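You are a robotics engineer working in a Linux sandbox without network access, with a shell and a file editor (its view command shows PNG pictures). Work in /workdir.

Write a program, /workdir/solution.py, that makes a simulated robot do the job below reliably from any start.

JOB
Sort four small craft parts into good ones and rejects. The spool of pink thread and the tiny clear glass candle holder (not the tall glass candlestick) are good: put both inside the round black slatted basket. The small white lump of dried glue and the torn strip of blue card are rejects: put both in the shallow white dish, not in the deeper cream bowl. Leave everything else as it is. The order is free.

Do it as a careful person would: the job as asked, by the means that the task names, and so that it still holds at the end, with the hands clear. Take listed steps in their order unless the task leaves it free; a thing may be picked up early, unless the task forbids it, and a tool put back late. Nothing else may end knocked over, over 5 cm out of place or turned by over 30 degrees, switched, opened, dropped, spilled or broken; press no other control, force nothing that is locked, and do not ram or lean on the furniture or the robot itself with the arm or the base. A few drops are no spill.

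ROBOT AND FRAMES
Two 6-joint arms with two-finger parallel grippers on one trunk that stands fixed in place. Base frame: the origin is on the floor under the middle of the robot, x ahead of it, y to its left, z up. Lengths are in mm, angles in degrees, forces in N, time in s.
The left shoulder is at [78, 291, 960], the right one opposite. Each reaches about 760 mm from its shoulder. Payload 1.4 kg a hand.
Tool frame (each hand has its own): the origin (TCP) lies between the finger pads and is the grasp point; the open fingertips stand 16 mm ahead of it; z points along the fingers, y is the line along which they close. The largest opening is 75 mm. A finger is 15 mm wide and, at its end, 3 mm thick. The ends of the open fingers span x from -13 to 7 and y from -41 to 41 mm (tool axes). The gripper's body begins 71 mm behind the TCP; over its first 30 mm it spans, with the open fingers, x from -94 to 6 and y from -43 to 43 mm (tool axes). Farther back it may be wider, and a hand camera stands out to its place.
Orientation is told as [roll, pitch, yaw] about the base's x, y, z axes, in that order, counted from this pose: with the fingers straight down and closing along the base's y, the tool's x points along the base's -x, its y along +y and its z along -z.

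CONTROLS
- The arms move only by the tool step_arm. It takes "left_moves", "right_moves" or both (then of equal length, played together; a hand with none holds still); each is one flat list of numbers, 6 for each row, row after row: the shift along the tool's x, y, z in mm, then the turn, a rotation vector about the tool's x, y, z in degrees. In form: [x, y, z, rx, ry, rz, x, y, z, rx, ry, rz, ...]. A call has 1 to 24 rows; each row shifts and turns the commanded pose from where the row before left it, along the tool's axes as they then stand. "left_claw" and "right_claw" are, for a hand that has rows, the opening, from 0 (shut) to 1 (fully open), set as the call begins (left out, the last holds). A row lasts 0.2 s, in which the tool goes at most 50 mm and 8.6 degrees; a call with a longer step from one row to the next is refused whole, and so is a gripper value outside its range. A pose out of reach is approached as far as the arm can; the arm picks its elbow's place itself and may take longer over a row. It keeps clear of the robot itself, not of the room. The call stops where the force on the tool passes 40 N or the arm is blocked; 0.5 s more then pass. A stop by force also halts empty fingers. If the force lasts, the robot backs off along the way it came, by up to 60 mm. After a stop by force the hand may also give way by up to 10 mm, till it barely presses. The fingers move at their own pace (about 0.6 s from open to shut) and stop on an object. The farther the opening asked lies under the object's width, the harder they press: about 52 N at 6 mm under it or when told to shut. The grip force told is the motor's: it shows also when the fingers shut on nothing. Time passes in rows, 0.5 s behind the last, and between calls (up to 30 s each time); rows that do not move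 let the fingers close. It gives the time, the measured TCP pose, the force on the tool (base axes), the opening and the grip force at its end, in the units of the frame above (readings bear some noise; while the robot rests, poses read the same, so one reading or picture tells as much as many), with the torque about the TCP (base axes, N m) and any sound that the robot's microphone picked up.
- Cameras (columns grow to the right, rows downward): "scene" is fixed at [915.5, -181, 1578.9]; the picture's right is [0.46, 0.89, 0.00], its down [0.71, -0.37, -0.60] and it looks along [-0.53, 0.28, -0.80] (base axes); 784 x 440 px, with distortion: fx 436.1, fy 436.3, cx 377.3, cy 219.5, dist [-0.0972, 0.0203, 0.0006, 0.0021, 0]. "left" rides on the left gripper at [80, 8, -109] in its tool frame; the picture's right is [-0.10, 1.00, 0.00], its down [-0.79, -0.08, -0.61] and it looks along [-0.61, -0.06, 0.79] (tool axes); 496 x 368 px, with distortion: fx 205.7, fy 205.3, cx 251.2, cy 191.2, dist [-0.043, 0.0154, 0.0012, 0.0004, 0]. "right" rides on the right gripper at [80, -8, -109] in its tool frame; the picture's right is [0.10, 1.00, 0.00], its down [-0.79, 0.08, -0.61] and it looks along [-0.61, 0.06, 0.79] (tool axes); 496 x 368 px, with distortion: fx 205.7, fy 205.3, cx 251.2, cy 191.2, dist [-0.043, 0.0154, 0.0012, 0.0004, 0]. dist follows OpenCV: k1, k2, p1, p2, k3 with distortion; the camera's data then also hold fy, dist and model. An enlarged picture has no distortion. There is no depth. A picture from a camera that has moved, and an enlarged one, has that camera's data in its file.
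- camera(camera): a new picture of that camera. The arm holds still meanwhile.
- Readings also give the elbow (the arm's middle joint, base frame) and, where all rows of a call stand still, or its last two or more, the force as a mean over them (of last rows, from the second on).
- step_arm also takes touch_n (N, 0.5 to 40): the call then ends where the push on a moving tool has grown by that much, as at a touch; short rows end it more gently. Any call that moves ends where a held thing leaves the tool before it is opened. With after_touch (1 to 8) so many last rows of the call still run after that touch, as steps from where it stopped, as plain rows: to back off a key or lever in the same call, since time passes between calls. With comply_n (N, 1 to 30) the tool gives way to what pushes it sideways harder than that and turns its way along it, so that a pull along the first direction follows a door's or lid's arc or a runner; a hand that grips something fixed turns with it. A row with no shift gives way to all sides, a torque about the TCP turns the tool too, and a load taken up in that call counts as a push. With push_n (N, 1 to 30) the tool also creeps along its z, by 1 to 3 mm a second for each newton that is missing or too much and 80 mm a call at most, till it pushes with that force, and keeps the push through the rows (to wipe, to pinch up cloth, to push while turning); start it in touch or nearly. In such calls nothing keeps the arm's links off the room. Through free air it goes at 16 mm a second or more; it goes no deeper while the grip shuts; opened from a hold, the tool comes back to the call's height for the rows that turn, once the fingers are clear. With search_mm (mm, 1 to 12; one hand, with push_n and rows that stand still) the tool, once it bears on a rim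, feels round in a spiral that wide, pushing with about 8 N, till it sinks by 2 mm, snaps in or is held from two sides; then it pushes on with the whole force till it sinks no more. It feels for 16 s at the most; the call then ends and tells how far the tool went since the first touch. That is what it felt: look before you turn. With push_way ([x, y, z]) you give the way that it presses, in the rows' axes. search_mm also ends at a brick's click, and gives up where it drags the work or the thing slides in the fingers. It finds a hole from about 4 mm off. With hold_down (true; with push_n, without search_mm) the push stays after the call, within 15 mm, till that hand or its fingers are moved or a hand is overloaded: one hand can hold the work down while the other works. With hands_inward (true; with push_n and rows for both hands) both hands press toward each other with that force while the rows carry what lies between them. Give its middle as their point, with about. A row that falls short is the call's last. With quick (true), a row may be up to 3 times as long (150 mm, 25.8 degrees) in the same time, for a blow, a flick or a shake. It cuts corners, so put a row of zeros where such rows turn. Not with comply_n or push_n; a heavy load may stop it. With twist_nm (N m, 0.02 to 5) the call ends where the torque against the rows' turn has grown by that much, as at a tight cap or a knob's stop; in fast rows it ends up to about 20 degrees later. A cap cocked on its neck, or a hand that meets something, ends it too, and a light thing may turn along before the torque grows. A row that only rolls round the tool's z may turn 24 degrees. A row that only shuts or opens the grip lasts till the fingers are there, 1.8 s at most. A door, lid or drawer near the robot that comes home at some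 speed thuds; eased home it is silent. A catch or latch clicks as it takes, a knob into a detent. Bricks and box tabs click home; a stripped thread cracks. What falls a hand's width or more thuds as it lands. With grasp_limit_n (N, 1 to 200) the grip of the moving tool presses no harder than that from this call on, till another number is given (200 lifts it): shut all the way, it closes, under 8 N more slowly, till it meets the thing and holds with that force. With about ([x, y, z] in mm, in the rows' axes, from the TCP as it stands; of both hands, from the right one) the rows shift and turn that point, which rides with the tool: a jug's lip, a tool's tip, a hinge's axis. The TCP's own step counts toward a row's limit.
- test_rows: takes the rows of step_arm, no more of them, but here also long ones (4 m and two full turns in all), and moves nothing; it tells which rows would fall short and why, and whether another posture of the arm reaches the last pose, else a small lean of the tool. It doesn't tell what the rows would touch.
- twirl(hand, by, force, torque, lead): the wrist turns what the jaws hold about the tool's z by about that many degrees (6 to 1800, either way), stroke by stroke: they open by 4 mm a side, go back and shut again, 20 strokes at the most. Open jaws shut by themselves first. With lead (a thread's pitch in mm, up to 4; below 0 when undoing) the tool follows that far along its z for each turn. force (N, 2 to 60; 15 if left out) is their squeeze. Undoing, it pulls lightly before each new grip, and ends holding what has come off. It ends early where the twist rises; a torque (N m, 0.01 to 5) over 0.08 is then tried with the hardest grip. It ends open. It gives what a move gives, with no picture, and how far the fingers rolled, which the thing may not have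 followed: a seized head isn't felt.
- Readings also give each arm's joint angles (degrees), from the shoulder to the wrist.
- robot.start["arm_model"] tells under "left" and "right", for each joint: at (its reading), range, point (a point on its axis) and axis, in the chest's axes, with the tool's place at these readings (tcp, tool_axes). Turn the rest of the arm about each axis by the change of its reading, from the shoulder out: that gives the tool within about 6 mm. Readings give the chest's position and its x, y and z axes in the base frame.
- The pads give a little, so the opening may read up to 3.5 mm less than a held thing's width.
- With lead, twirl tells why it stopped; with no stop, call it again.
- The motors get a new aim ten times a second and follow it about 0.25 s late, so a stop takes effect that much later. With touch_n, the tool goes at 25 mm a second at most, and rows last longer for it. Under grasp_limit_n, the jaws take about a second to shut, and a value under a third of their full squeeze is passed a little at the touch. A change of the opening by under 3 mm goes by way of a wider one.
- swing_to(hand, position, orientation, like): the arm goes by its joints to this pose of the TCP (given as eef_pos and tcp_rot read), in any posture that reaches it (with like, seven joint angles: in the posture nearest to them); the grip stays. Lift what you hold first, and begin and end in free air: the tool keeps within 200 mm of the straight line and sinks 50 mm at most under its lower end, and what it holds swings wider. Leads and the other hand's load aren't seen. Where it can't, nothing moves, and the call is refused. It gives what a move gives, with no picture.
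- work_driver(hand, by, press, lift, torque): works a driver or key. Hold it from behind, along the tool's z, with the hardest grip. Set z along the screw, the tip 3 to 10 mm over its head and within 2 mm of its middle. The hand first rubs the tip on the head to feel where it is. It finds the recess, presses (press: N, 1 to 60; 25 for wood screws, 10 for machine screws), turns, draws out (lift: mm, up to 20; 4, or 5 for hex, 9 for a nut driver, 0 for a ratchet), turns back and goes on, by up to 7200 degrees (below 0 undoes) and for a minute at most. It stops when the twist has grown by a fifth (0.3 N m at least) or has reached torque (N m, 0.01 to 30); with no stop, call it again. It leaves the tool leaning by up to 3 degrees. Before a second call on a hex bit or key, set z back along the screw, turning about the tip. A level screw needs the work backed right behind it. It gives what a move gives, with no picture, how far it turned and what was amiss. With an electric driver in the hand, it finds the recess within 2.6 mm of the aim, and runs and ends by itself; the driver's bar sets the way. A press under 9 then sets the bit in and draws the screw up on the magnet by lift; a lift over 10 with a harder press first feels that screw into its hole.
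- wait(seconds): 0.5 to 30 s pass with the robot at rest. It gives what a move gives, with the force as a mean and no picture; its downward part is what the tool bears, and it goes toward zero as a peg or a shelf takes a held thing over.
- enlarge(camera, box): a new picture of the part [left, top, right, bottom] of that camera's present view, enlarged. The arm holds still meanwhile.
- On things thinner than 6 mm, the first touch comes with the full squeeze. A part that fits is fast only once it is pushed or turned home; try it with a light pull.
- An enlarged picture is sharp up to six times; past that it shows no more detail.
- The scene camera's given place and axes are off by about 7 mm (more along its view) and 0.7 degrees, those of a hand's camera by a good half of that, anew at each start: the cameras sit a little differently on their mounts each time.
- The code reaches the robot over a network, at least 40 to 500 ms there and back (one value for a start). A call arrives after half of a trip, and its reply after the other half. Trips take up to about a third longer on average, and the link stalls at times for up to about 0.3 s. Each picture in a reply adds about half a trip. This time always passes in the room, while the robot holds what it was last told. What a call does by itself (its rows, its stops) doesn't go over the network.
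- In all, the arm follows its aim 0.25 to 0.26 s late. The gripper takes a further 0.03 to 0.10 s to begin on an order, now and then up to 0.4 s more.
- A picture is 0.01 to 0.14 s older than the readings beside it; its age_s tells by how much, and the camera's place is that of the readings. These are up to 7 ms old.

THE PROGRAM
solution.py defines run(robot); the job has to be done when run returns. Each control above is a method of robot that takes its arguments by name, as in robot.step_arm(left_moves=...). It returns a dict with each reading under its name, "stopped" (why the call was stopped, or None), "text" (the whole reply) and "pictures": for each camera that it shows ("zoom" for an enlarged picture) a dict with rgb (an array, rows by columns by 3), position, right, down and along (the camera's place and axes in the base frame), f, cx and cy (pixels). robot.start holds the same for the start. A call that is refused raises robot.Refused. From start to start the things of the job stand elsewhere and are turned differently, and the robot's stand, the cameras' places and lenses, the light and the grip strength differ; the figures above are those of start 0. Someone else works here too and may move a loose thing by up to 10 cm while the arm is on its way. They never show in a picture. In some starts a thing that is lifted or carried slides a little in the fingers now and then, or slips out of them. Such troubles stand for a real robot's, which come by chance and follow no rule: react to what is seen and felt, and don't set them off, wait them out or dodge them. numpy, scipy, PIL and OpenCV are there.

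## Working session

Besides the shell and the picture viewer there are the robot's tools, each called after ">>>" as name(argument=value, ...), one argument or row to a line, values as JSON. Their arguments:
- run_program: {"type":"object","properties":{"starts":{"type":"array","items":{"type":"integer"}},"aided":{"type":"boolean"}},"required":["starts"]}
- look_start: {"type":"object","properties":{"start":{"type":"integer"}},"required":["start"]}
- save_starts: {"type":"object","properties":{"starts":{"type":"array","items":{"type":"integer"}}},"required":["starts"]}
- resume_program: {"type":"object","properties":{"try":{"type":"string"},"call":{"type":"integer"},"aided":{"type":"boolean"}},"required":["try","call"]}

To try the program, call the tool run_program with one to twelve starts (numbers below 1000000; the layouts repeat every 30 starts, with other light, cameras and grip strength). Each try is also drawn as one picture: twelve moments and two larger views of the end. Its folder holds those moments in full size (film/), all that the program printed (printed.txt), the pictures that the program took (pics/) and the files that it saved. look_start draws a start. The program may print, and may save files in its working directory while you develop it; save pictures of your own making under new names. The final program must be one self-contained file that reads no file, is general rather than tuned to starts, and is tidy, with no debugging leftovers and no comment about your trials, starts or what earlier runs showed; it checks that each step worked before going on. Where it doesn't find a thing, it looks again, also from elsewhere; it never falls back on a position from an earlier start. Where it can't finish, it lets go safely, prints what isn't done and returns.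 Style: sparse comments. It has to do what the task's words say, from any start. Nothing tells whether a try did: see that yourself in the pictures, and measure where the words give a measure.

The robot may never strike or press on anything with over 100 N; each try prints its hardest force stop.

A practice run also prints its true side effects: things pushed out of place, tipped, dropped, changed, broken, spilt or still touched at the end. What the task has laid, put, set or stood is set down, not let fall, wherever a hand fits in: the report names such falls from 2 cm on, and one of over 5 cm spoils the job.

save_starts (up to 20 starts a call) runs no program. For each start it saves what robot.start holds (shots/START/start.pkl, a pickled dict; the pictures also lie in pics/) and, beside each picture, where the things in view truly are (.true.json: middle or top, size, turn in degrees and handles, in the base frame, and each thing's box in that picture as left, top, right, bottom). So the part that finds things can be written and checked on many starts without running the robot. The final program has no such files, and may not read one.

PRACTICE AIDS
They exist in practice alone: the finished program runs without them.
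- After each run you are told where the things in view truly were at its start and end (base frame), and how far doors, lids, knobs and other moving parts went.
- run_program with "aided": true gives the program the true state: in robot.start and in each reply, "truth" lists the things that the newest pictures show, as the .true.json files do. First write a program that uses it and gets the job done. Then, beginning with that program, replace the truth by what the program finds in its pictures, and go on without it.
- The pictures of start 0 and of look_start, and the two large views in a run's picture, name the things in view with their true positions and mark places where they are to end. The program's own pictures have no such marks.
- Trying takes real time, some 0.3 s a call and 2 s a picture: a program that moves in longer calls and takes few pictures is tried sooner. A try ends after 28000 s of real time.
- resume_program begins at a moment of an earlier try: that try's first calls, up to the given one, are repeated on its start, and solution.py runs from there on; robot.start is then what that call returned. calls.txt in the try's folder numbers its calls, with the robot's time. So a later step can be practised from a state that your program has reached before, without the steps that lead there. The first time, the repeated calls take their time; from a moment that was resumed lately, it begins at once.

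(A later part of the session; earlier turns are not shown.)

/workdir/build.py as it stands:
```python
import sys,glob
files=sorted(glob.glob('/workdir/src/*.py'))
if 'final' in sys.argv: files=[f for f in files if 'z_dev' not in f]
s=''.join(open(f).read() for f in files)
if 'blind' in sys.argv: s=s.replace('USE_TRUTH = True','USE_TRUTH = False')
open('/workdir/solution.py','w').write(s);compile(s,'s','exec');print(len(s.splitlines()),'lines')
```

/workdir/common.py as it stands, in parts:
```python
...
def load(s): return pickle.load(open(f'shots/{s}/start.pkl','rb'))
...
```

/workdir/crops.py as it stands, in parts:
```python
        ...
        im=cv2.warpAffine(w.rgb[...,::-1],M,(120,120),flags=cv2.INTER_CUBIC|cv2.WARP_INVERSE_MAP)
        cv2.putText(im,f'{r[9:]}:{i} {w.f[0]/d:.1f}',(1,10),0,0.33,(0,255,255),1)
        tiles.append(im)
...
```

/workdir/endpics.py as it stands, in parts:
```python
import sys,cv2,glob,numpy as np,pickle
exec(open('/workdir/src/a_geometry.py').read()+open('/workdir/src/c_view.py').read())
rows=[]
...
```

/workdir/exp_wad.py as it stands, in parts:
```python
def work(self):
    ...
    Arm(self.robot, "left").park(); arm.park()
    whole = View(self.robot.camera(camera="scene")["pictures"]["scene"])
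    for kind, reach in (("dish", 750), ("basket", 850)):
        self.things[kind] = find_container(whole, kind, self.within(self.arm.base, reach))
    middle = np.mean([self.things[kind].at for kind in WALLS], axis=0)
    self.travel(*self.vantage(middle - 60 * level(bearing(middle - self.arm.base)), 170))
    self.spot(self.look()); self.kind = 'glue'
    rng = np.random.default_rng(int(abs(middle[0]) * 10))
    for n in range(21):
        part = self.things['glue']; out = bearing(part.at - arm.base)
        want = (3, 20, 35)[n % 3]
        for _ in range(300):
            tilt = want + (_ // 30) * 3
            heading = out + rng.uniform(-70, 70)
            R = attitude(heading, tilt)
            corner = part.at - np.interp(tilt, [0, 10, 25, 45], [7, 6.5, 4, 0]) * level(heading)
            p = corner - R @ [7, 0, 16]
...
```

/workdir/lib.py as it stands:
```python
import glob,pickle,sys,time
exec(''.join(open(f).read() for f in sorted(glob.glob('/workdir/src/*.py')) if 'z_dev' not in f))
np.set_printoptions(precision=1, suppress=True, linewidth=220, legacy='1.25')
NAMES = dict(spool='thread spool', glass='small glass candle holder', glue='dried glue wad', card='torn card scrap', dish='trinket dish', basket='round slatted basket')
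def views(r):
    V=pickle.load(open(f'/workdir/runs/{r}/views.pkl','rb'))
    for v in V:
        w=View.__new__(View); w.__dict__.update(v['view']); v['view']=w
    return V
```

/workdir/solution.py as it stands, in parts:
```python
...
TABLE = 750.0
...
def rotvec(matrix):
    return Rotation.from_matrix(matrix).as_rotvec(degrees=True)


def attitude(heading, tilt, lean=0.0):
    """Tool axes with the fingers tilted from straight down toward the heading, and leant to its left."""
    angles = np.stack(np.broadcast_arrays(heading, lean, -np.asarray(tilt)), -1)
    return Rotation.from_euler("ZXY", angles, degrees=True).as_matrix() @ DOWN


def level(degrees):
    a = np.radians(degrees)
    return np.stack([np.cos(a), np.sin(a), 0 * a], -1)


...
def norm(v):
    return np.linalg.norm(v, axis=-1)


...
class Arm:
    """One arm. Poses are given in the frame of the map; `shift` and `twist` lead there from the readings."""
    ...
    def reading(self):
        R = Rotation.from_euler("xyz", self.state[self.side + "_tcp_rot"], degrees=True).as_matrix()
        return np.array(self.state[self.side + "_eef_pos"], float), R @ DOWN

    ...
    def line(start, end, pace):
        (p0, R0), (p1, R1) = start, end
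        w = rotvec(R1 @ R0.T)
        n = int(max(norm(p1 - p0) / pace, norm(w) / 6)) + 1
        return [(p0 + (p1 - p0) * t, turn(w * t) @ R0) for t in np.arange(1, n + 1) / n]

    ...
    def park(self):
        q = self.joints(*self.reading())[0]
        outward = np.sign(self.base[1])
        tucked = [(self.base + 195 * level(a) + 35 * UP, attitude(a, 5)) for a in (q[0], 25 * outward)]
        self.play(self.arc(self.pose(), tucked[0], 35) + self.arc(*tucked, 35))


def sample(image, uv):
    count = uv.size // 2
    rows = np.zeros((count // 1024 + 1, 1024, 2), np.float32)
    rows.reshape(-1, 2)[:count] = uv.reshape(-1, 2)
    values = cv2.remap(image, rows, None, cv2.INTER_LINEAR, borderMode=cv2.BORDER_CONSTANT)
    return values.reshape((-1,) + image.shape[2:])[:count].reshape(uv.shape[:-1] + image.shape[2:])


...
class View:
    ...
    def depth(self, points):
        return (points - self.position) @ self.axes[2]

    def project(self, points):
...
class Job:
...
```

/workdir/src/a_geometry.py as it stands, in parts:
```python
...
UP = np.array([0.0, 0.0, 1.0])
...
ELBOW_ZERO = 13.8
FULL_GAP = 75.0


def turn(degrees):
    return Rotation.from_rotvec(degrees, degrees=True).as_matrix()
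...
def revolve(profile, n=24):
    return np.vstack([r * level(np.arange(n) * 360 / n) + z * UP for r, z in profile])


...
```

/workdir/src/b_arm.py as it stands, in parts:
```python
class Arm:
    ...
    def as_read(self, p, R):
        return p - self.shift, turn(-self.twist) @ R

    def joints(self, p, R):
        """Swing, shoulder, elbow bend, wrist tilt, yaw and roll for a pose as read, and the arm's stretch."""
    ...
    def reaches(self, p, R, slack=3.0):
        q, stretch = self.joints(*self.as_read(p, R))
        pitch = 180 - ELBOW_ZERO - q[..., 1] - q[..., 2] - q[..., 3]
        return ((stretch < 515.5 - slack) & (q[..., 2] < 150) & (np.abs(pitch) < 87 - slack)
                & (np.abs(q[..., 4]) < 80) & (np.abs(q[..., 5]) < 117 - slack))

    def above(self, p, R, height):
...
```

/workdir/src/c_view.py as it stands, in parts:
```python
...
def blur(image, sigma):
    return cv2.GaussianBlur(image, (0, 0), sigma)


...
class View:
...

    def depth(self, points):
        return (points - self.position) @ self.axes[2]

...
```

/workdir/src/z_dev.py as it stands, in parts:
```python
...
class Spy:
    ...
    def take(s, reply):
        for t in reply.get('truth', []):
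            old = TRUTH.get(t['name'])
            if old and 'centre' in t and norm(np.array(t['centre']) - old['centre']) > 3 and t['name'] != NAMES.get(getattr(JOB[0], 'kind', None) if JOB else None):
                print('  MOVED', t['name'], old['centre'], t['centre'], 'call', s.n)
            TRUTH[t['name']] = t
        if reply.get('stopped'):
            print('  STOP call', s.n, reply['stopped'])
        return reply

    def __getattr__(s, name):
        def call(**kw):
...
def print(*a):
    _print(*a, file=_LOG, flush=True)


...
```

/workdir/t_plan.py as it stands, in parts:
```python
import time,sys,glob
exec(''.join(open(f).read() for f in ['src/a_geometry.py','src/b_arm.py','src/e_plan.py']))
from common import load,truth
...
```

```bash
cd /workdir && for s in 24 3 0 8; do echo == $s; grep -E "^T |no plan|STOP|Trace" runs/013_start$s/dev.txt; done
```

```text
== 24
  STOP call 17 stopped in row 4 (right hand): the held thing left the tool; the commanded pose is now the measured one
T r 581 tilt 24 rel -164 z 3.4 3.3 F 3.3 [ 2.4 -0.2 15. ] [ 3.1 -0.2 15. ] turn -3 gap 34.3 24.8 up 756.0 19 FAIL
T r 608 tilt 29 rel -132 z 3.7 2.2 F 3.5 [ 1.   0.5 14.9] [ 5.  -1.9 12.4] turn 0 gap 34.0 34.0 up 778.0 18 OK
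T r 607 tilt 35 rel -130 z 1.2 1.4 F 2.2 [ 3.3 -0.4 13.1] [ 2.9 -1.9 13.2] turn 0 gap 33.7 33.7 up 773.0 20 OK
T r 608 tilt 30 rel -123 z 3.3 3.7 F 1.9 [ 4.2  0.8 15. ] [ 4.4 -1.2 14.1] turn 1 gap 33.0 33.0 up 778.0 19 OK
T r 607 tilt 29 rel -135 z 2.9 2.9 F 1.4 [ 3.4 -0.8 14.5] [ 3.2 -0.4 14.5] turn 0 gap 34.3 34.3 up 772.0 17 OK
T r 607 tilt 35 rel -123 z 4.1 2.0 F 4.3 [ 4.3  0.2 12.9] [ 5.8 -1.9 10.2] turn 2 gap 33.0 33.0 up 777.0 20 OK
T r 609 tilt 30 rel -139 z 3.0 3.0 F 2.7 [ 3.9 -0.2 14.3] [ 3.9 -0.9 14.1] turn 0 gap 34.7 34.7 up 772.0 17 OK
  STOP call 138 stopped in row 6 (right hand): the held thing left the tool; the commanded pose is now the measured one
T r 609 tilt 29 rel -135 z 2.8 3.0 F 2.2 [ 3.  -0.3 14.8] [ 6.6 -2.2 15.6] turn -1 gap 31.3 18.4 up 756.0 19 FAIL
T r 630 tilt 35 rel -75 z 2.0 2.3 F 3.4 [ 3.   0.1 14.3] [ 3.7 -1.2 13.8] turn 3 gap 36.0 36.0 up 770.0 17 OK
no plan
T r 632 tilt 35 rel -83 z 3.0 3.3 F 2.1 [ 5.4  0.4 13.8] [ 4.6 -1.9 13.5] turn 1 gap 35.0 34.7 up 775.0 19 OK
T r 629 tilt 35 rel -71 z 3.5 3.5 F 1.7 [ 5.2 -1.  14.2] [ 3.7 -3.3 15.3] turn 3 gap 36.4 36.4 up 770.0 17 OK
no plan
T r 632 tilt 35 rel -82 z 2.6 2.6 F 4.0 [ 4.3 -0.6 13.7] [ 4.8 -0.7 13.4] turn 0 gap 35.4 35.4 up 774.0 20 OK
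T r 631 tilt 35 rel -101 z 1.8 2.2 F 2.1 [ 5.1  0.4 12.7] [ 6.4 -4.5 11.6] turn -1 gap 33.7 33.7 up 773.0 19 OK
no plan
T r 628 tilt 35 rel -80 z 3.2 2.1 F 2.0 [ 4.2  0.2 13.2] [ 3.1 -1.9 14.1] turn 4 gap 34.3 34.3 up 772.0 18 OK
T r 629 tilt 35 rel -89 z 11.6 11.9 F 4.7 [13.   2.1 19. ] [ -0.5 -12.2  27.1] turn 25 gap 0.0 0.0 up 756.0 19 FAIL
no plan
T r 649 tilt 35 rel -111 z 3.0 3.3 F 3.4 [ 4.4 -0.4 14.6] [ 2.7 -8.1 15.7] turn 24 gap 0.0 0.0 up 756.0 19 FAIL
T r 653 tilt 44 rel 171 z 4.3 0.5 F 1.7 [-1.6  8.3 16.8] [-2.4  8.7 16.8] turn 2 gap 0.0 0.0 up 756.0 19 FAIL
== 3
  STOP call 17 stopped in row 5 (right hand): the held thing left the tool; the commanded pose is now the measured one
T r 423 tilt 3 rel -167 z 1.7 2.0 F 1.8 [ 1.   0.5 12.3] [ 3.3 -2.2 12.8] turn -6 gap 34.0 16.1 up 756.0 19 FAIL
T r 403 tilt 20 rel 172 z 1.4 1.5 F 2.2 [ 3.3 -0.6 12.6] [ 3.9 -3.1 12.2] turn -1 gap 38.8 38.8 up 782.0 20 OK
T r 461 tilt 35 rel 17 z -0.3 -0.1 F 1.2 [432.8   0.4 626. ] [434.5  -1.6 624.4] turn 0 gap 0.0 0.0 up 6.0 19 FAIL
T r 461 tilt 3 rel 90 z 1.2 -2.4 F 1.4 [ 44.3  -2.6 756.7] [ 46.2   0.9 756.5] turn 0 gap 0.0 0.0 up 6.0 19 FAIL
T r 461 tilt 20 rel 99 z 2.1 2.6 F -0.5 [258.2  -4.  719. ] [257.7  -2.9 718.9] turn 0 gap 0.0 0.0 up 6.0 19 FAIL
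T r 462 tilt 35 rel 50 z 3.0 3.2 F 3.0 [434.3   1.1 629. ] [440.4   8.2 624.6] turn 0 gap 0.0 0.0 up 6.0 19 FAIL
T r 462 tilt 3 rel -24 z 2.7 3.0 F 2.6 [ 38.2   3.1 762.4] [ 37.1   8.7 761.7] turn 0 gap 0.0 0.0 up 6.0 19 FAIL
T r 461 tilt 20 rel -4 z 2.7 2.9 F 2.9 [263.5  -1.7 717.5] [263.7   9.3 717. ] turn 0 gap 0.0 0.0 up 6.0 19 FAIL
T r 461 tilt 35 rel -12 z 2.0 1.7 F 0.1 [434.2   0.  627.2] [431.4  12.3 628. ] turn 0 gap 1.0 1.0 up 6.0 19 FAIL
T r 461 tilt 3 rel 92 z 1.5 -2.6 F 0.9 [ 39.3   3.6 756.7] [ 37.8   3.3 756.6] turn 0 gap 0.0 0.0 up 6.0 19 FAIL
T r 462 tilt 20 rel 56 z 1.6 0.1 F 3.3 [253.5  -0.4 718. ] [257.7  -9.4 715.7] turn 0 gap 0.0 0.0 up 6.0 19 FAIL
T r 462 tilt 35 rel -3 z 1.4 1.6 F 1.9 [429.8  -0.9 630.1] [429.1  13.7 629.9] turn 0 gap 0.0 0.0 up 6.0 19 FAIL
T r 461 tilt 3 rel -3 z -0.1 -3.5 F 0.7 [ 39.3   0.2 755.8] [ 38.1  -0.  755.5] turn 0 gap 0.0 0.0 up 6.0 19 FAIL
T r 461 tilt 20 rel 72 z 1.5 1.6 F -0.8 [260.4  -4.  717.2] [255.5  -1.9 718.5] turn 0 gap 0.0 0.0 up 6.0 19 FAIL
T r 462 tilt 35 rel 44 z 2.8 2.9 F 4.0 [435.6   0.9 627.7] [435.5   3.5 627.7] turn 0 gap 0.0 0.0 up 6.0 19 FAIL
T r 462 tilt 3 rel 80 z 2.5 2.7 F 2.2 [ 40.4  -1.9 762. ] [ 42.5   6.1 761.7] turn 0 gap 0.0 0.0 up 6.0 19 FAIL
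T r 462 tilt 20 rel -5 z 1.8 2.2 F 1.9 [261.5  -2.2 717.4] [258.9   4.9 717.6] turn 0 gap 0.0 0.0 up 6.0 19 FAIL
T r 461 tilt 35 rel 85 z 0.0 0.1 F 1.3 [431.6  -3.5 627.1] [432.8   0.6 626.1] turn 0 gap 0.0 0.0 up 6.0 19 FAIL
T r 462 tilt 3 rel -12 z 1.5 2.1 F 0.6 [ 38.3   1.4 761.5] [ 37.    3.8 761. ] turn 0 gap 0.0 0.0 up 6.0 19 FAIL
T r 461 tilt 20 rel 30 z 1.2 1.1 F -0.4 [257.5  -0.8 717.8] [253.4  -2.1 718.8] turn 0 gap 0.0 0.0 up 6.0 19 FAIL
T r 462 tilt 35 rel 10 z 1.3 -1.4 F 2.8 [431.    1.8 625.6] [433.2   4.1 623.9] turn 0 gap 0.0 0.0 up 6.0 19 FAIL
== 0
T r 489 tilt 3 rel 129 z 3.7 4.1 F 3.2 [ 0.6  0.7 14.4] [ 0.5 -1.4 14.3] turn 0 gap 39.3 39.1 up 777.0 20 OK
T r 488 tilt 20 rel 23 z 24.0 23.2 F -0.8 [ 8.6  3.6 33.7] [10.   1.4 35.7] turn 0 gap 0.2 0.2 up 756.0 19 FAIL
T r 488 tilt 35 rel 96 z 1.7 0.5 F 4.3 [ 1.2  0.5 13.3] [ 1.8 -5.2 12.6] turn 0 gap 34.6 34.6 up 775.0 20 OK
T r 493 tilt 3 rel 97 z 3.7 3.4 F 2.8 [ 2.4 -0.5 13.6] [ 2.7 -3.3 13.4] turn 1 gap 34.9 34.6 up 781.0 20 OK
T r 490 tilt 20 rel 74 z 1.5 -2.0 F 0.8 [ 1.8 -0.8  9.4] [ 1.7 -0.3  9.2] turn 0 gap 33.4 33.4 up 776.0 21 OK
T r 490 tilt 35 rel 101 z 1.8 -1.9 F 1.7 [ 1.7  0.9 10.1] [ 0.2 -1.3 11.3] turn 5 gap 34.6 34.6 up 776.0 19 OK
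T r 492 tilt 3 rel 88 z 1.7 1.9 F 1.2 [-2.5 -1.4 12.4] [-0.2 -1.4 12.1] turn 0 gap 34.4 34.4 up 784.0 19 OK
T r 497 tilt 20 rel 104 z 0.3 0.1 F 2.3 [-0.  -0.1 12.3] [ 1.1 -2.3 11.8] turn -1 gap 35.7 35.7 up 776.0 20 OK
T r 499 tilt 35 rel 113 z 1.0 0.4 F 1.1 [ 2.2  0.6 12.6] [ 2.2 -0.9 12.3] turn 1 gap 36.3 36.3 up 776.0 20 OK
  STOP call 169 stopped in row 5 (right hand): the held thing left the tool; the commanded pose is now the measured one
T r 499 tilt 3 rel 14 z 0.8 1.1 F 0.5 [-0.4  0.2 11.5] [-1.5  2.2 12.1] turn -3 gap 32.3 16.8 up 756.0 19 FAIL
T r 516 tilt 20 rel 54 z -1.2 -1.5 F 1.3 [ 0.2  0.6 10.5] [-0.7 -2.5 10.8] turn 1 gap 33.2 33.2 up 778.0 22 OK
T r 515 tilt 35 rel 18 z 51.2 51.4 F -0.9 [31.9 -0.8 54. ] [31.3 -0.3 53.8] turn 0 gap 0.0 0.0 up 756.0 19 FAIL
T r 515 tilt 9 rel 73 z 0.5 -1.2 F 2.1 [1.  0.1 9.7] [0.  1.3 9.6] turn 1 gap 33.4 33.4 up 786.0 20 OK
T r 513 tilt 20 rel 102 z -0.8 -1.0 F -0.3 [ 2.5  0.8 10.2] [ 0.1 -0.2 10.7] turn 1 gap 35.1 35.1 up 775.0 20 OK
T r 516 tilt 35 rel 36 z 51.1 50.8 F -0.2 [31.5 -2.9 53.6] [33.2 -2.8 55.2] turn 0 gap 0.0 0.0 up 756.0 19 FAIL
T r 516 tilt 9 rel 78 z 2.3 2.2 F 1.3 [ 0.5  0.3 13.2] [ 0.9 -2.  13.1] turn 1 gap 33.4 33.4 up 784.0 20 OK
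  STOP call 284 stopped in row 6 (right hand): the held thing left the tool; the commanded pose is now the measured one
T r 515 tilt 20 rel 33 z 1.8 1.8 F 3.4 [ 0.3  1.1 13.9] [ 0.2  1.  15.8] turn 2 gap 32.5 17.4 up 756.0 19 FAIL
T r 536 tilt 35 rel 63 z -0.7 -0.7 F 2.1 [ 2.1 -0.9 11.3] [ 1.8 -0.9 11.2] turn 0 gap 32.8 32.8 up 776.0 19 OK
T r 536 tilt 15 rel 130 z -0.3 -0.1 F 0.4 [-0.  -1.  11.6] [ 0.9 -1.3 13.8] turn 0 gap 39.1 39.1 up 777.0 20 OK
T r 538 tilt 20 rel 119 z -0.2 -0.2 F 1.8 [ 0.4  0.4 11.8] [ 0.  -0.2 11.9] turn 3 gap 37.0 37.0 up 774.0 20 OK
T r 536 tilt 35 rel 103 z -0.1 0.2 F 1.0 [ 3.   0.6 11.7] [ 3.5  0.  11.2] turn 0 gap 35.7 35.7 up 777.0 21 OK
== 8
T r 466 tilt 3 rel 176 z 8.9 9.0 F 7.6 [ 0.7  0.1 19.3] [ 0.1  3.1 19.1] turn 0 gap 38.6 38.6 up 776.0 20 OK
  STOP call 34 stopped in row 7 (right hand): the held thing left the tool; the commanded pose is now the measured one
T r 463 tilt 20 rel -162 z 7.7 7.9 F 8.0 [ 4.3 -0.4 19. ] [ 3.2  6.1 19.2] turn -1 gap 35.3 22.4 up 756.0 19 FAIL
T r 462 tilt 35 rel 105 z 54.9 54.5 F 0.3 [30.7 -5.4 58.7] [30.7 -4.4 58.1] turn 0 gap 0.0 0.0 up 756.0 19 FAIL
T r 462 tilt 3 rel 115 z 2.2 2.5 F 2.4 [-0.1  0.7 12.8] [ 0.5 -4.8 12.3] turn 2 gap 37.0 37.0 up 780.0 20 OK
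T r 460 tilt 20 rel 89 z 2.0 1.0 F 0.3 [ 1.6 -1.1 12.6] [ 0.5 -4.6 12.5] turn 3 gap 34.0 34.0 up 778.0 20 OK
T r 458 tilt 35 rel 164 z 1.4 -0.7 F 0.9 [ 1.2 -0.1 11.9] [ 4.3 -4.7 10. ] turn -6 gap 39.3 39.3 up 783.0 19 OK
T r 459 tilt 3 rel 164 z 4.0 4.3 F 3.8 [-0.2 -0.7 14.7] [ 2.9 -6.  14.5] turn -2 gap 40.3 40.3 up 779.0 20 OK
T r 460 tilt 20 rel 110 z 2.0 -1.1 F 1.8 [ 1.4 -0.2 10.5] [ 2.6 -3.8  9.9] turn -4 gap 37.0 37.0 up 780.0 20 OK
T r 457 tilt 35 rel -178 z -1.4 -1.1 F 0.5 [ 0.7 -0.7 11.7] [-20.4  -5.   25.8] turn -51 gap 0.0 0.0 up 756.0 19 FAIL
T r 480 tilt 3 rel 141 z 2.2 2.2 F 2.9 [-0.1 -0.8 12.6] [-1.2 -3.8 12.3] turn 5 gap 39.3 39.3 up 777.0 21 OK
  STOP call 185 stopped in row 4 (right hand): the held thing left the tool; the commanded pose is now the measured one
T r 475 tilt 20 rel -123 z 0.0 0.4 F 1.5 [ 1.4  0.  12.1] [-2.2 -6.7 13.8] turn 1 gap 31.4 20.8 up 756.0 19 FAIL
  STOP call 202 stopped in row 5 (right hand): the held thing left the tool; the commanded pose is now the measured one
T r 492 tilt 35 rel -168 z 1.2 -1.0 F 3.7 [ 1.1 -1.3 11.6] [ 0.7 -3.8 11.6] turn -2 gap 34.3 23.4 up 756.0 19 FAIL
T r 514 tilt 3 rel 131 z 3.1 3.3 F 2.3 [ 1.1 -0.8 13.6] [ 0.5 -1.6 13.2] turn 2 gap 38.6 38.6 up 779.0 21 OK
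T r 509 tilt 20 rel 145 z 1.8 -1.7 F 1.5 [ 0.7 -0.5 10.1] [-0.2 -3.3 10. ] turn 3 gap 40.6 40.6 up 776.0 19 OK
T r 505 tilt 35 rel -130 z 0.7 -2.2 F 1.2 [-0.9  0.1 11.5] [-0.7 -1.3 11.1] turn -1 gap 33.7 33.7 up 778.0 17 OK
  STOP call 255 stopped in row 4 (right hand): the held thing left the tool; the commanded pose is now the measured one
T r 505 tilt 3 rel 162 z 0.4 0.5 F 0.3 [-0.9 -0.1 10.9] [ 0.2 -4.2 10.8] turn -2 gap 39.9 39.9 up 778.0 19 OK
  STOP call 289 stopped in row 5 (right hand): the held thing left the tool; the commanded pose is now the measured one
T r 504 tilt 20 rel -179 z -1.1 -2.5 F 1.8 [-1.   0.1  9.9] [ 1.3 -3.7  8.8] turn -7 gap 37.3 23.4 up 756.0 19 FAIL
T r 501 tilt 35 rel -132 z 1.9 -3.5 F 2.0 [-0.1 -1.2  9.3] [ 0.4 -3.9  8.8] turn -1 gap 33.7 33.7 up 776.0 18 OK
  STOP call 324 stopped in row 6 (right hand): the held thing left the tool; the commanded pose is now the measured one
T r 499 tilt 3 rel -173 z 0.4 -0.0 F 1.2 [ 0.9 -0.8 10.3] [ 1.4 -3.3 13.8] turn -9 gap 30.0 15.8 up 756.0 19 FAIL
T r 493 tilt 20 rel -61 z -0.9 -1.5 F 0.2 [-0.5 -1.5 10.7] [-1.4 -4.7 10.9] turn 2 gap 37.0 37.0 up 777.0 18 OK
T r 495 tilt 35 rel -62 z 0.1 -3.3 F 1.7 [-0.1  0.   9.7] [-1.1 -3.3 10.6] turn 2 gap 37.0 37.0 up 780.0 18 OK
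```

```bash
cd /workdir && head -14 runs/013_start3/dev.txt; sed -n 20,48p runs/013_start3/calls.txt | cut -c1-260; echo; grep -n -B3 "z 51.2\|z 24.0" runs/013_start0/dev.txt; grep -i "reach" runs/013_start0/calls.txt | cut -c1-400 | head; ls runs/013_start3/pics | head
```

```text
  look #6 match [100. 100.] twist [ 2.   4.1 -1.8] shift [-4.5 -6.9  0.8] mounts 0
  look #8 match [ 95. 100.] twist [ 1.4  3.5 -2.8] shift [ -5.7 -10.9  -1.4] mounts 0
  STOP call 17 stopped in row 5 (right hand): the held thing left the tool; the commanded pose is now the measured one
T r 423 tilt 3 rel -167 z 1.7 2.0 F 1.8 [ 1.   0.5 12.3] [ 3.3 -2.2 12.8] turn -6 gap 34.0 16.1 up 756.0 19 FAIL
  look #25 match [100.  95.] twist [ 1.5  4.7 -1. ] shift [-3.6 -6.5 -2.7] mounts 1
T r 403 tilt 20 rel 172 z 1.4 1.5 F 2.2 [ 3.3 -0.6 12.6] [ 3.9 -3.1 12.2] turn -1 gap 38.8 38.8 up 782.0 20 OK
  look #42 match [92. 93.] twist [ 0.7  4.2 -0.5] shift [-3.  -8.4 -8.9] mounts 2
T r 461 tilt 35 rel 17 z -0.3 -0.1 F 1.2 [432.8   0.4 626. ] [434.5  -1.6 624.4] turn 0 gap 0.0 0.0 up 6.0 19 FAIL
  look #59 match [  0. 100.] twist [ 0.2  4.1 -2.3] shift [ -1.1 -10.6  -9.4] mounts 3
T r 461 tilt 3 rel 90 z 1.2 -2.4 F 1.4 [ 44.3  -2.6 756.7] [ 46.2   0.9 756.5] turn 0 gap 0.0 0.0 up 6.0 19 FAIL
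  look #76 match [  0. 100.] twist [-0.3  4.9 -1.5] shift [ -4.3 -12.3  -1.5] mounts 3
T r 461 tilt 20 rel 99 z 2.1 2.6 F -0.5 [258.2  -4.  719. ] [257.7  -2.9 718.9] turn 0 gap 0.0 0.0 up 6.0 19 FAIL
  look #93 match [ 0. 95.] twist [-0.4  5.2  0.2] shift [ -5.9 -10.3  -2.5] mounts 4
T r 462 tilt 35 rel 50 z 3.0 3.2 F 3.0 [434.3   1.1 629. ] [440.4   8.2 624.6] turn 0 gap 0.0 0.0 up 6.0 19 FAIL
20 37.2 s step_arm
21 38.8 s step_arm
22 40.9 s step_arm
23 42.1 s step_arm
24 45.3 s step_arm
25 45.4 s camera
26 47.1 s step_arm
27 48.5 s step_arm
28 50.0 s step_arm
29 51.1 s step_arm
30 51.9 s step_arm
31 52.9 s step_arm
32 53.7 s step_arm
33 56.8 s step_arm
34 58.4 s step_arm
35 61.0 s wait
36 62.5 s step_arm
37 63.3 s step_arm
38 64.7 s step_arm
39 66.9 s step_arm
40 68.0 s step_arm
41 70.4 s step_arm
42 70.5 s camera
43 72.1 s step_arm
44 73.4 s step_arm
45 74.6 s step_arm
46 75.8 s step_arm
47 76.6 s step_arm
48 77.5 s step_arm

2-  look #8 match [0. 0.] twist [-0.9 -0.8 -2.3] shift [-2.1 -0.5 -0.3] mounts 2
3-T r 489 tilt 3 rel 129 z 3.7 4.1 F 3.2 [ 0.6  0.7 14.4] [ 0.5 -1.4 14.3] turn 0 gap 39.3 39.1 up 777.0 20 OK
4-  look #26 match [ 0. 71.] twist [-0.5 -0.5 -2.2] shift [-0.8 -0.6 -0.9] mounts 3
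5:T r 488 tilt 20 rel 23 z 24.0 23.2 F -0.8 [ 8.6  3.6 33.7] [10.   1.4 35.7] turn 0 gap 0.2 0.2 up 756.0 19 FAIL
--
23-  look #177 match [100.  95.] twist [-0.3 -1.2 -2.3] shift [-1.4 -4.  -6.4] mounts 9
24-T r 516 tilt 20 rel 54 z -1.2 -1.5 F 1.3 [ 0.2  0.6 10.5] [-0.7 -2.5 10.8] turn 1 gap 33.2 33.2 up 778.0 22 OK
25-  look #194 match [75. 76.] twist [ 0.2 -2.1 -1.5] shift [ 0.2 -3.7 -7.4] mounts 10
26:T r 515 tilt 35 rel 18 z 51.2 51.4 F -0.9 [31.9 -0.8 54. ] [31.3 -0.3 53.8] turn 0 gap 0.0 0.0 up 756.0 19 FAIL
000_left.json
000_left.png
000_right.json
000_right.png
000_scene.json
000_scene.png
006_scene.json
006_scene.png
009_right.json
009_right.png
```

```bash
cd /workdir && cat > v2.py <<'E'
from lib import *
V=views('013_start3')
for v in V[:4]: print(v['call'],v['truth']['dried glue wad']['centre'],v['pose'][0])
cv2.imwrite('o.png',np.hstack([v['view'].rgb[...,::-1] for v in V[1:4]]))
E
python3 v2.py; sed -n 176,205p runs/013_start0/calls.txt | tr '\n' ';'
```

```text
6 [380.0, -35.0, 756.0] [446.6 -72.6 922.6]
8 [380.0, -35.0, 756.0] [386.1 -36.4 838.7]
25 [375.0, -61.0, 756.0] [376.9 -53.9 832.7]
42 [379.0, 24.0, 6.0] [383.8  22.  835.2]
176 289.8 s step_arm;177 289.9 s camera;178 291.5 s step_arm;179 292.7 s step_arm;180 294.1 s step_arm;181 295.3 s step_arm;182 296.1 s step_arm;183 297.1 s step_arm;184 297.9 s step_arm;185 301.5 s step_arm;186 303.1 s step_arm;187 305.7 s wait;188 307.3 s step_arm;189 308.1 s step_arm;190 309.5 s step_arm;191 311.7 s step_arm;192 312.9 s step_arm;193 315.9 s step_arm;194 316.0 s camera;195 317.6 s step_arm;196 318.9 s step_arm;197 319.6 s step_arm;198 320.6 s step_arm;199 321.4 s step_arm;200 326.6 s step_arm;201 328.0 s step_arm;202 330.6 s wait;203 332.0 s step_arm;204 332.8 s step_arm;205 334.4 s step_arm;
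```

View /workdir/o.png

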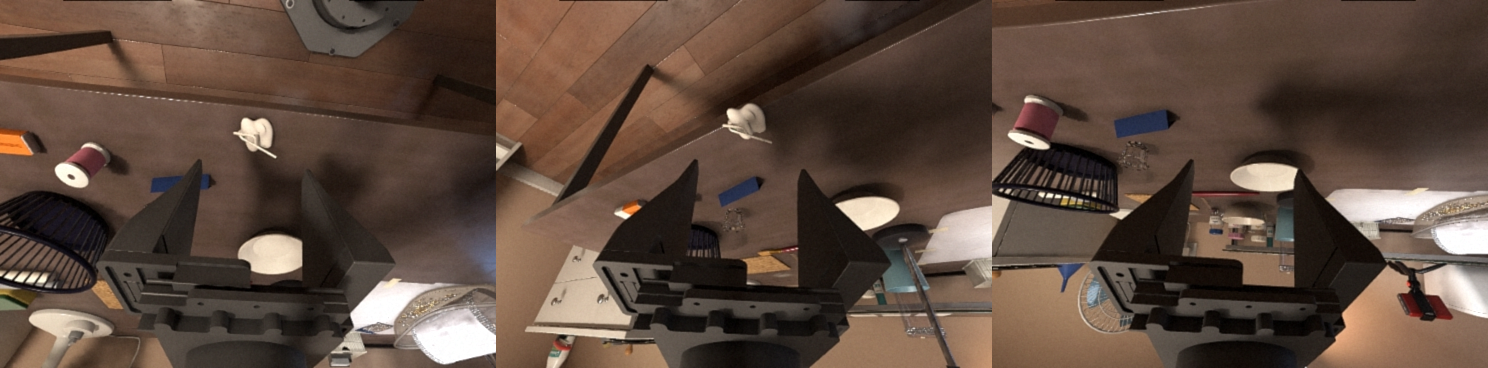

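```bash
cd /workdir && python3 - <<'E'
s=open('src/z_dev.py').read()
s=s.replace("""        return reply

    def __getattr__""","""        if 'out of reach' in reply.get('text', ''):
            print('  SHORT call', s.n, [l for l in reply['text'].splitlines() if 'out of reach' in l][0][:300], reply.get('right_joint angles'))
        return reply

    def __getattr__""")
open('src/z_dev.py','w').write(s)
E
python3 build.py && sed 's/range(21)/range(2)/' exp_wad.py >> solution.py
cat > v3.py <<'E'
from lib import *
import os
tiles=[]
g=np.arange(-45,45,0.5)
X,Y=np.meshgrid(g,-g)
for r in sorted(os.listdir('runs')):
    if not os.path.exists(f'runs/{r}/views.pkl') or r[:3]=='010': continue
    n=0
    for i,v in enumerate(views(r)):
        w=v['view']; t=v['truth'].get(NAMES['glue'])
        if not t or 'glue' in v['sorted'] or v['held'] or t['centre'][2]!=756: continue
        c=t['centre']+v['offset']; uv=w.project(c); d=w.depth(c)
        if d<20 or (uv<40).any() or (uv>w.size-40).any() or w.f[0]/d<1: continue
        ray=(w.position-c)/norm(w.position-c)
        if ray[2]<0.9: continue
        P=c+X[...,None]*level(t['yaw'])+Y[...,None]*level(t['yaw']+90); P[...,2]=TABLE+10
        im=sample(w.rgb,w.project(P))[...,::-1].copy()
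        cv2.drawMarker(im,(90,90),(0,0,255),0,8)
        e=np.array([ray@level(t['yaw']),-ray@level(t['yaw']+90)])*80
        cv2.line(im,(20,20),(int(20+e[0]/2),int(20+e[1]/2)),(0,255,0))
        cv2.putText(im,f'{r[9:]}:{i}',(50,10),0,0.35,(0,255,255),1)
        tiles.append(im); n+=1
        if n>3: break
tiles=tiles[:32]; tiles+=[tiles[0]*0]*(-len(tiles)%8)
cv2.imwrite('o.png',np.vstack([np.hstack(tiles[i:i+8]) for i in range(0,len(tiles),8)]))
E
python3 v3.py
```

```text
864 lines
```

View /workdir/o.png

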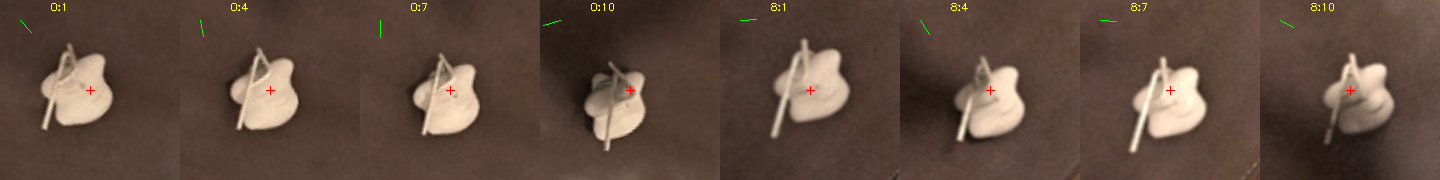

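>>> run_program(
  starts=[0],
  aided=true,
)

```text
start 0: the program ran to its end; ended at 74 s after 39 calls; force stops 0; side effects: none; picture: runs/014_start0/film.png
truly, at the start (base frame, mm): thread spool middle [414.0, 54.0, 771.0], turned 78.0 degrees; round slatted basket middle [659.0, 2.0, 788.0], turned -45.0 degrees; small glass candle holder middle [361.0, 30.0, 764.0], turned 104.0 degrees; dried glue wad middle [292.0, 131.0, 756.0], turned -29.0 degrees; trinket dish middle [542.0, 111.0, 762.0], turned -141.0 degrees; torn card scrap middle [452.0, -44.0, 759.0], turned 53.0 degrees; ring light middle [514.0, 321.0, 955.0], turned -45.0 degrees; ring light key middle [493.0, 309.0, 772.0], slid to -0.0 (shut 0.0, open 2.0); eraser middle [553.0, -161.0, 756.0], turned -45.0 degrees; wide glue brush middle [624.0, 175.0, 756.0], turned -41.0 degrees; brush water cup middle [596.0, 401.0, 793.0], turned -45.0 degrees
truly, at the end (base frame, mm): thread spool middle [414.0, 54.0, 771.0], turned 78.0 degrees; round slatted basket middle [659.0, 2.0, 788.0], turned -45.0 degrees; small glass candle holder middle [361.0, 30.0, 764.0], turned 104.0 degrees; dried glue wad middle [292.0, 136.0, 756.0], turned -29.0 degrees; trinket dish middle [542.0, 111.0, 762.0], turned -141.0 degrees; torn card scrap middle [452.0, -44.0, 759.0], turned 53.0 degrees; ring light key middle [493.0, 309.0, 772.0], slid to -0.0 (shut 0.0, open 2.0); ring light middle [514.0, 321.0, 955.0], turned -45.0 degrees; glued vase middle [255.0, 648.0, 802.0], turned -45.0 degrees; wide glue brush middle [624.0, 175.0, 756.0], turned -41.0 degrees; shallow plastic tub middle [274.0, 668.0, 777.0], turned -28.0 degrees; eraser middle [553.0, -161.0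, 756.0], turned -45.0 degrees; brush water cup middle [596.0, 401.0, 793.0], turned -45.0 degrees; bead bowl middle [665.0, 297.0, 773.0], turned -45.0 degrees
truly, parts that move: ring light key slides from 0 (shut) to 2 (open) mm: -0 at the start, -0 to -0 on the way, -0 at the end
```

```bash
cd /workdir && cat runs/014_start0/dev.txt; python3 - <<'E'
import pickle
s=pickle.load(open('shots/0/start.pkl','rb'))
print(s['arm_model']['right'])
E
```

```text
  look #6 match [ 99. 100.] twist [-1.  -0.3 -1.9] shift [-0.9 -1.3  1.4] mounts 1
  look #8 match [0. 0.] twist [-1.  -0.3 -1.9] shift [-0.9 -1.3  1.4] mounts 1
T r 489 tilt 3 rel 129 z 5.7 6.0 F 4.5 [-0.9 -2.  16.4] [-1.9  0.1 16. ] turn 0 gap 39.1 39.1 up 780.0 19 OK
  look #26 match [ 0. 77.] twist [-0.4 -0.1 -2.2] shift [-0.2 -1.7  0.9] mounts 2
  SHORT call 29 right hand out of reach, approached as far as the arm can: row 5 (row 5: the arm would meet the robot's body; short by 7.0 mm and 0.0 degrees) [64.0, 54.0, 0.0, 67.4, 49.5, 108.1, 65.3]
T r 494 tilt 20 rel 24 z 27.4 27.7 F -1.1 [ 9.1  2.5 38.4] [11.1  1.7 39.8] turn 0 gap 0.2 0.2 up 756.0 19 FAIL
end
{'at': [39.83, 8.33, 0.0, 87.2, 84.16, 89.63, 39.62], 'range': [[-148.0, 173.0], [-88.0, 118.0], [0.0, 0.0], [2.0, 175.0], [-88.0, 88.0], [2.0, 178.0], [-118.0, 118.0]], 'point': [[60.0, -300.0, -40.9], [75.3, -287.2, 0.0], [75.3, -287.2, 0.0], [104.7, -262.7, 261.2], [296.4, -102.8, 297.4], [327.1, -77.2, 223.6], [296.7, -102.2, 188.1]], 'axis': [[0.0, 0.0, 1.0], [-0.6405, 0.7679, 0.0], [0.0, 0.0, 0.0], [-0.6405, 0.7679, 0.0], [-0.6405, 0.7679, 0.0], [-0.7679, -0.6405, -0.0056], [0.0002, 0.0085, -1.0]], 'slides': [False, False, False, False, False, False, False], 'tcp': [252.8, -101.3, 57.1], 'tool_axes': [[-1.0, -0.0036, -0.0002], [-0.0036, 1.0, 0.0085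], [0.0002, 0.0085, -1.0]]}
```

```bash
cd /workdir && python3 build.py && cat >> solution.py <<'E'


import re
def work(self):
    arm = self.arm
    Arm(self.robot, "left").park()
    self.robot.r.step_arm(right_moves=[0] * 6)
    for y in (-100, 0, 100, 200):
        for heading, tilt in ((0, 0), (0, 30), (45, 0), (45, 30), (-40, 20)):
            out = []
            for z in (765, 800, 840, 880, 930):
                R = attitude(heading, tilt)
                poses = [arm.reading(), (np.array([400., y, 1000]), R), (np.array([400., y, z]), R), (np.array([120., y, z]), R)]
                rows = []
                for (p0, R0), (p1, R1) in zip(poses, poses[1:]):
                    rows += [*(R0.T @ (p1 - p0)), *rotvec(R0.T @ R1)]
                r = self.robot.r.test_rows(right_moves=[float(v) for v in rows])
                if z == 765 and y == 100 and heading == 0 and tilt == 0: print(r['text'])
                m = re.search(r"row 3: ([^;]*); short by ([\d.]+) mm", r['text'])
                if m:
                    p = np.array([120 + float(m[2]), y, z]); c = p + R @ [80, -8, -109]
                    out.append('%s %d cam(%d,%d,%d)' % (m[1][-8:], p[0], *c))
                else: out.append('-')
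            print(y, heading, tilt, ' | '.join(out))
Job.work = work
E
```

```text
864 lines
```

>>> run_program(
  starts=[0],
  aided=true,
)

```text
start 0: the program ran to its end; ended at 14 s after 102 calls; force stops 0; side effects: none; picture: runs/015_start0/film.png
truly, at the start (base frame, mm): thread spool middle [414.0, 54.0, 771.0], turned 78.0 degrees; round slatted basket middle [659.0, 2.0, 788.0], turned -45.0 degrees; small glass candle holder middle [361.0, 30.0, 764.0], turned 104.0 degrees; dried glue wad middle [292.0, 131.0, 756.0], turned -29.0 degrees; trinket dish middle [542.0, 111.0, 762.0], turned -141.0 degrees; torn card scrap middle [452.0, -44.0, 759.0], turned 53.0 degrees; ring light middle [514.0, 321.0, 955.0], turned -45.0 degrees; ring light key middle [493.0, 309.0, 772.0], slid to -0.0 (shut 0.0, open 2.0); eraser middle [553.0, -161.0, 756.0], turned -45.0 degrees; wide glue brush middle [624.0, 175.0, 756.0], turned -41.0 degrees; brush water cup middle [596.0, 401.0, 793.0], turned -45.0 degrees
truly, at the end (base frame, mm): thread spool middle [414.0, 54.0, 771.0], turned 78.0 degrees; round slatted basket middle [659.0, 2.0, 788.0], turned -45.0 degrees; small glass candle holder middle [361.0, 30.0, 764.0], turned 104.0 degrees; dried glue wad middle [292.0, 131.0, 756.0], turned -29.0 degrees; trinket dish middle [542.0, 111.0, 762.0], turned -141.0 degrees; torn card scrap middle [452.0, -44.0, 759.0], turned 53.0 degrees; ring light middle [514.0, 321.0, 955.0], turned -45.0 degrees; glued vase middle [255.0, 648.0, 802.0], turned -45.0 degrees; ring light key middle [493.0, 309.0, 772.0], slid to -0.0 (shut 0.0, open 2.0); shallow plastic tub middle [274.0, 668.0, 777.0], turned -28.0 degrees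; eraser middle [553.0, -161.0, 756.0], turned -45.0 degrees; brush water cup middle [596.0, 401.0, 793.0], turned -45.0 degrees
truly, parts that move: ring light key slides from 0 (shut) to 2 (open) mm: -0 at the start, -0 to -0 on the way, -0 at the end
```

```bash
cd /workdir && cat runs/015_start0/dev.txt | cut -c1-900
```

```text
-100 0 0 - | - | - | - | -
-100 0 30 t's body 316 cam(192,-108,819) | t's body 314 cam(190,-108,854) | t's body 183 cam(59,-108,894) | - | -
-100 45 0 - | - | - | - | -
-100 45 30 t's body 269 cam(187,-193,819) | t's body 270 cam(188,-193,854) | t's body 209 cam(127,-193,894) | - | -
-100 -40 20 t's body 282 cam(190,-33,840) | t's body 223 cam(131,-33,875) | t's body 204 cam(112,-33,915) | - | -
0 0 0 - | - | - | - | -
0 0 30 t's body 316 cam(192,-8,819) | t's body 314 cam(190,-8,854) | t's body 183 cam(59,-8,894) | t's body 135 cam(11,-8,934) | t's body 134 cam(10,-8,984)
0 45 0 - | - | - | - | -
0 45 30 t's body 269 cam(187,-93,819) | t's body 270 cam(188,-93,854) | t's body 209 cam(127,-93,894) | - | -
0 -40 20 - | - | - | - | -
right hand would fall short: row 1, 2, 3 (row 1: joint 4 at its end (1 is at the shoulder); short by 177.0 mm and 0.0 degrees; no clear posture reaches the last pose from here)
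100 0 0 - | - | - | - | -
100 0 30 - | - | - | - | -
100 45 0 - | - | - | - | -
100 45 30 t's body 268 cam(186,6,819) | t's body 270 cam(188,6,854) | t's body 210 cam(128,6,894) | - | -
100 -40 20 - | - | - | - | -
200 0 0 - | - | - | - | -
200 0 30 - | - | - | - | -
200 45 0 - | - | - | - | -
200 45 30 - | - | - | - | -
200 -40 20 - | - | - | - | -
end
```

```bash
cd /workdir && python3 - <<'E'
s=open('src/b_arm.py').read()
s=s.replace('''        q, stretch = self.joints(*self.as_read(p, R))
        pitch = 180 - ELBOW_ZERO - q[..., 1] - q[..., 2] - q[..., 3]
        return ((stretch < 515.5 - slack) & (q[..., 2] < 150) & (np.abs(pitch) < 87 - slack)
                & (np.abs(q[..., 4]) < 80) & (np.abs(q[..., 5]) < 117 - slack))
''','''        p, R = self.as_read(p, R)
        q, stretch = self.joints(p, R)
        pitch = 180 - ELBOW_ZERO - q[..., 1] - q[..., 2] - q[..., 3]
        camera = p + R @ CAMERA
        off_trunk = np.maximum(camera[..., 0] - TRUNK_FRONT, camera[..., 2] - TRUNK_TOP) > 2 * slack
        return ((stretch < 515.5 - slack) & (q[..., 2] < 150) & (np.abs(pitch) < 87 - slack)
                & (np.abs(q[..., 4]) < 80) & (np.abs(q[..., 5]) < 117 - slack) & off_trunk)
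''')
open('src/b_arm.py','w').write(s)
s=open('src/a_geometry.py').read()
s=s.replace('''FULL_GAP = 75.0
''','''FULL_GAP = 75.0
CAMERA = np.array([80.0, -8.0, -109.0])
TRUNK_FRONT, TRUNK_TOP = 196.0, 880.0
''')
open('src/a_geometry.py','w').write(s)
s=open('src/c_view.py').read()
s=s.replace('''    def depth(self''','''    def patch(self, at, half):
        """The picture of a camera in the same place that looks straight at the point, at a fixed scale."""
        view, distance = copy.copy(self), norm(at - self.position)
        along = (at - self.position) / distance
        right = np.cross(self.axes[1], along)
        view.axes = np.array([right / norm(right), np.cross(along, right) / norm(right), along])
        offsets = np.stack(np.meshgrid(*[np.arange(-half, half + 1)] * 2), -1) / SCALE
        uv = self.project(at + offsets @ view.axes[:2])
        view.f, view.centre, view.dist = np.full(2, SCALE * distance), np.full(2, half), np.zeros(5)
        shrink = self.f[0] / view.f[0]
        view.rgb = sample(blur(self.rgb, 0.4 * shrink) if shrink > 1.5 else self.rgb, uv)
        view.clear = sample(self.clear, uv)
        return view

    def ground(self, uv, z):
        """Where the ray through a pixel of an undistorted picture meets that height."""
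        ray = np.append((uv - self.centre) / self.f, 1) @ self.axes
        return self.position + ray * (z - self.position[2]) / min(ray[2], -0.05)

    def depth(self''')
open('src/c_view.py','w').write(s)
s=open('src/a_geometry.py').read()
s=s.replace('''TRUNK_FRONT, TRUNK_TOP = 196.0, 880.0
''','''TRUNK_FRONT, TRUNK_TOP = 196.0, 880.0
SCALE = 1.5
''')
open('src/a_geometry.py','w').write(s)
E
cat >> lib.py <<'E'
import os
def allruns(*pre): return [r for r in sorted(os.listdir('/workdir/runs')) if os.path.exists(f'/workdir/runs/{r}/views.pkl') and r[:3] not in('010','014','015') and (not pre or r[:3] in pre)]
E
cat > v4.py <<'E'
from lib import *
def col(w,P):
    uv=w.project(P); ok=sample(w.clear,uv)>.99
    if ok.mean()<.7 or (w.depth(P)<20).any(): return None
    c=np.log(np.median(sample(w.rgb,uv)[ok],0)+8.); return np.array([c[1],c[0]-c[1],c[2]-c[1]])
D={}
for r in allruns('009','011','012'):
    for v in views(r):
        w=v['view']; z='zoom' if w.size[0]>600 else 'hand'
        for k in('spool','card','glue'):
            t=v['truth'].get(NAMES[k])
            if not t or k in v['sorted'] or v['held'] and k==v['kind']: continue
            c=t['centre']+v['offset']
            if w.f[0]/max(w.depth(c),1)<.6: continue
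            e=(w.position-c)*[1,1,0]; e/=norm(e)
            if k=='spool' and (w.position-c)[2]/norm(w.position-c)>.88: continue
            P=c+revolve([(2,0)],8)+(e*12-4*UP if k=='spool' else 0)
            a=col(w,P); c[2]=TABLE; b=col(w,c+revolve([(45,0),(55,0)]))
            if a is not None and b is not None: D.setdefault((k,z),[]).append(np.r_[a,b,a-b])
np.set_printoptions(precision=2)
for k,d in sorted(D.items()):
    print(k,len(d)); print(np.percentile(d,[1,5,50,95,99],axis=0))
E
python3 v4.py
```

```text
('card', 'hand') 66
[[ 2.9  -0.27 -0.01  3.75  0.12 -0.22 -1.32 -0.54  0.02]
 [ 3.   -0.24  0.05  3.95  0.19 -0.21 -1.22 -0.5   0.18]
 [ 3.58 -0.03  0.34  4.37  0.26 -0.17 -0.81 -0.29  0.52]
 [ 4.02  0.2   0.47  4.54  0.32 -0.05 -0.38 -0.08  0.64]
 [ 4.17  0.22  0.49  4.64  0.33  0.03 -0.23 -0.04  0.66]]
('card', 'zoom') 39
[[ 3.01 -0.26  0.15  4.21  0.1  -0.19 -1.45 -0.5   0.25]
 [ 3.12 -0.25  0.16  4.26  0.14 -0.19 -1.42 -0.49  0.28]
 [ 3.43 -0.06  0.36  4.53  0.2  -0.14 -1.   -0.26  0.49]
 [ 4.19  0.06  0.47  4.8   0.28 -0.1  -0.46 -0.13  0.62]
 [ 4.2   0.06  0.48  4.99  0.29 -0.09 -0.45 -0.08  0.65]]
('glue', 'hand') 54
[[ 4.14  0.08 -0.19  3.65  0.22 -0.25 -0.   -0.2  -0.03]
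 [ 4.28  0.09 -0.18  3.75  0.23 -0.22  0.03 -0.18 -0.01]
 [ 4.96  0.14 -0.16  4.2   0.27 -0.17  0.94 -0.14  0.03]
 [ 5.44  0.18 -0.12  4.39  0.33 -0.14  1.22 -0.09  0.06]
 [ 5.46  0.19 -0.11  4.48  0.36 -0.12  1.36 -0.06  0.09]]
('glue', 'zoom') 25
[[ 3.18  0.08 -0.16  3.18  0.07 -0.18 -0.03 -0.19 -0.04]
 [ 3.51  0.08 -0.16  3.42  0.11 -0.18  0.11 -0.17 -0.02]
 [ 5.12  0.11 -0.14  4.29  0.24 -0.15  0.84 -0.12  0.01]
 [ 5.36  0.17  0.01  4.53  0.29 -0.04  1.01 -0.02  0.04]
 [ 5.38  0.17  0.04  4.59  0.32  0.06  1.05  0.01  0.06]]
('spool', 'hand') 76
[[ 3.58  0.57 -0.07  3.9   0.17 -0.21 -0.76  0.18  0.07]
 [ 3.68  0.58 -0.01  4.08  0.23 -0.21 -0.68  0.25  0.12]
 [ 4.12  0.62  0.04  4.33  0.27 -0.16 -0.21  0.35  0.2 ]
 [ 4.57  0.68  0.07  4.48  0.38 -0.11  0.27  0.42  0.25]
 [ 4.62  0.7   0.09  4.59  0.41  0.02  0.38  0.44  0.25]]
('spool', 'zoom') 31
[[ 3.41  0.49 -0.08  4.24  0.13 -0.19 -1.25  0.32  0.07]
 [ 3.43  0.55 -0.06  4.25  0.16 -0.18 -1.21  0.33  0.08]
 [ 3.64  0.66 -0.01  4.42  0.23 -0.14 -0.76  0.44  0.13]
 [ 4.54  0.74  0.09  4.74  0.27 -0.12  0.09  0.54  0.23]
 [ 4.66  0.78  0.16  4.75  0.29 -0.1   0.12  0.55  0.27]]
```

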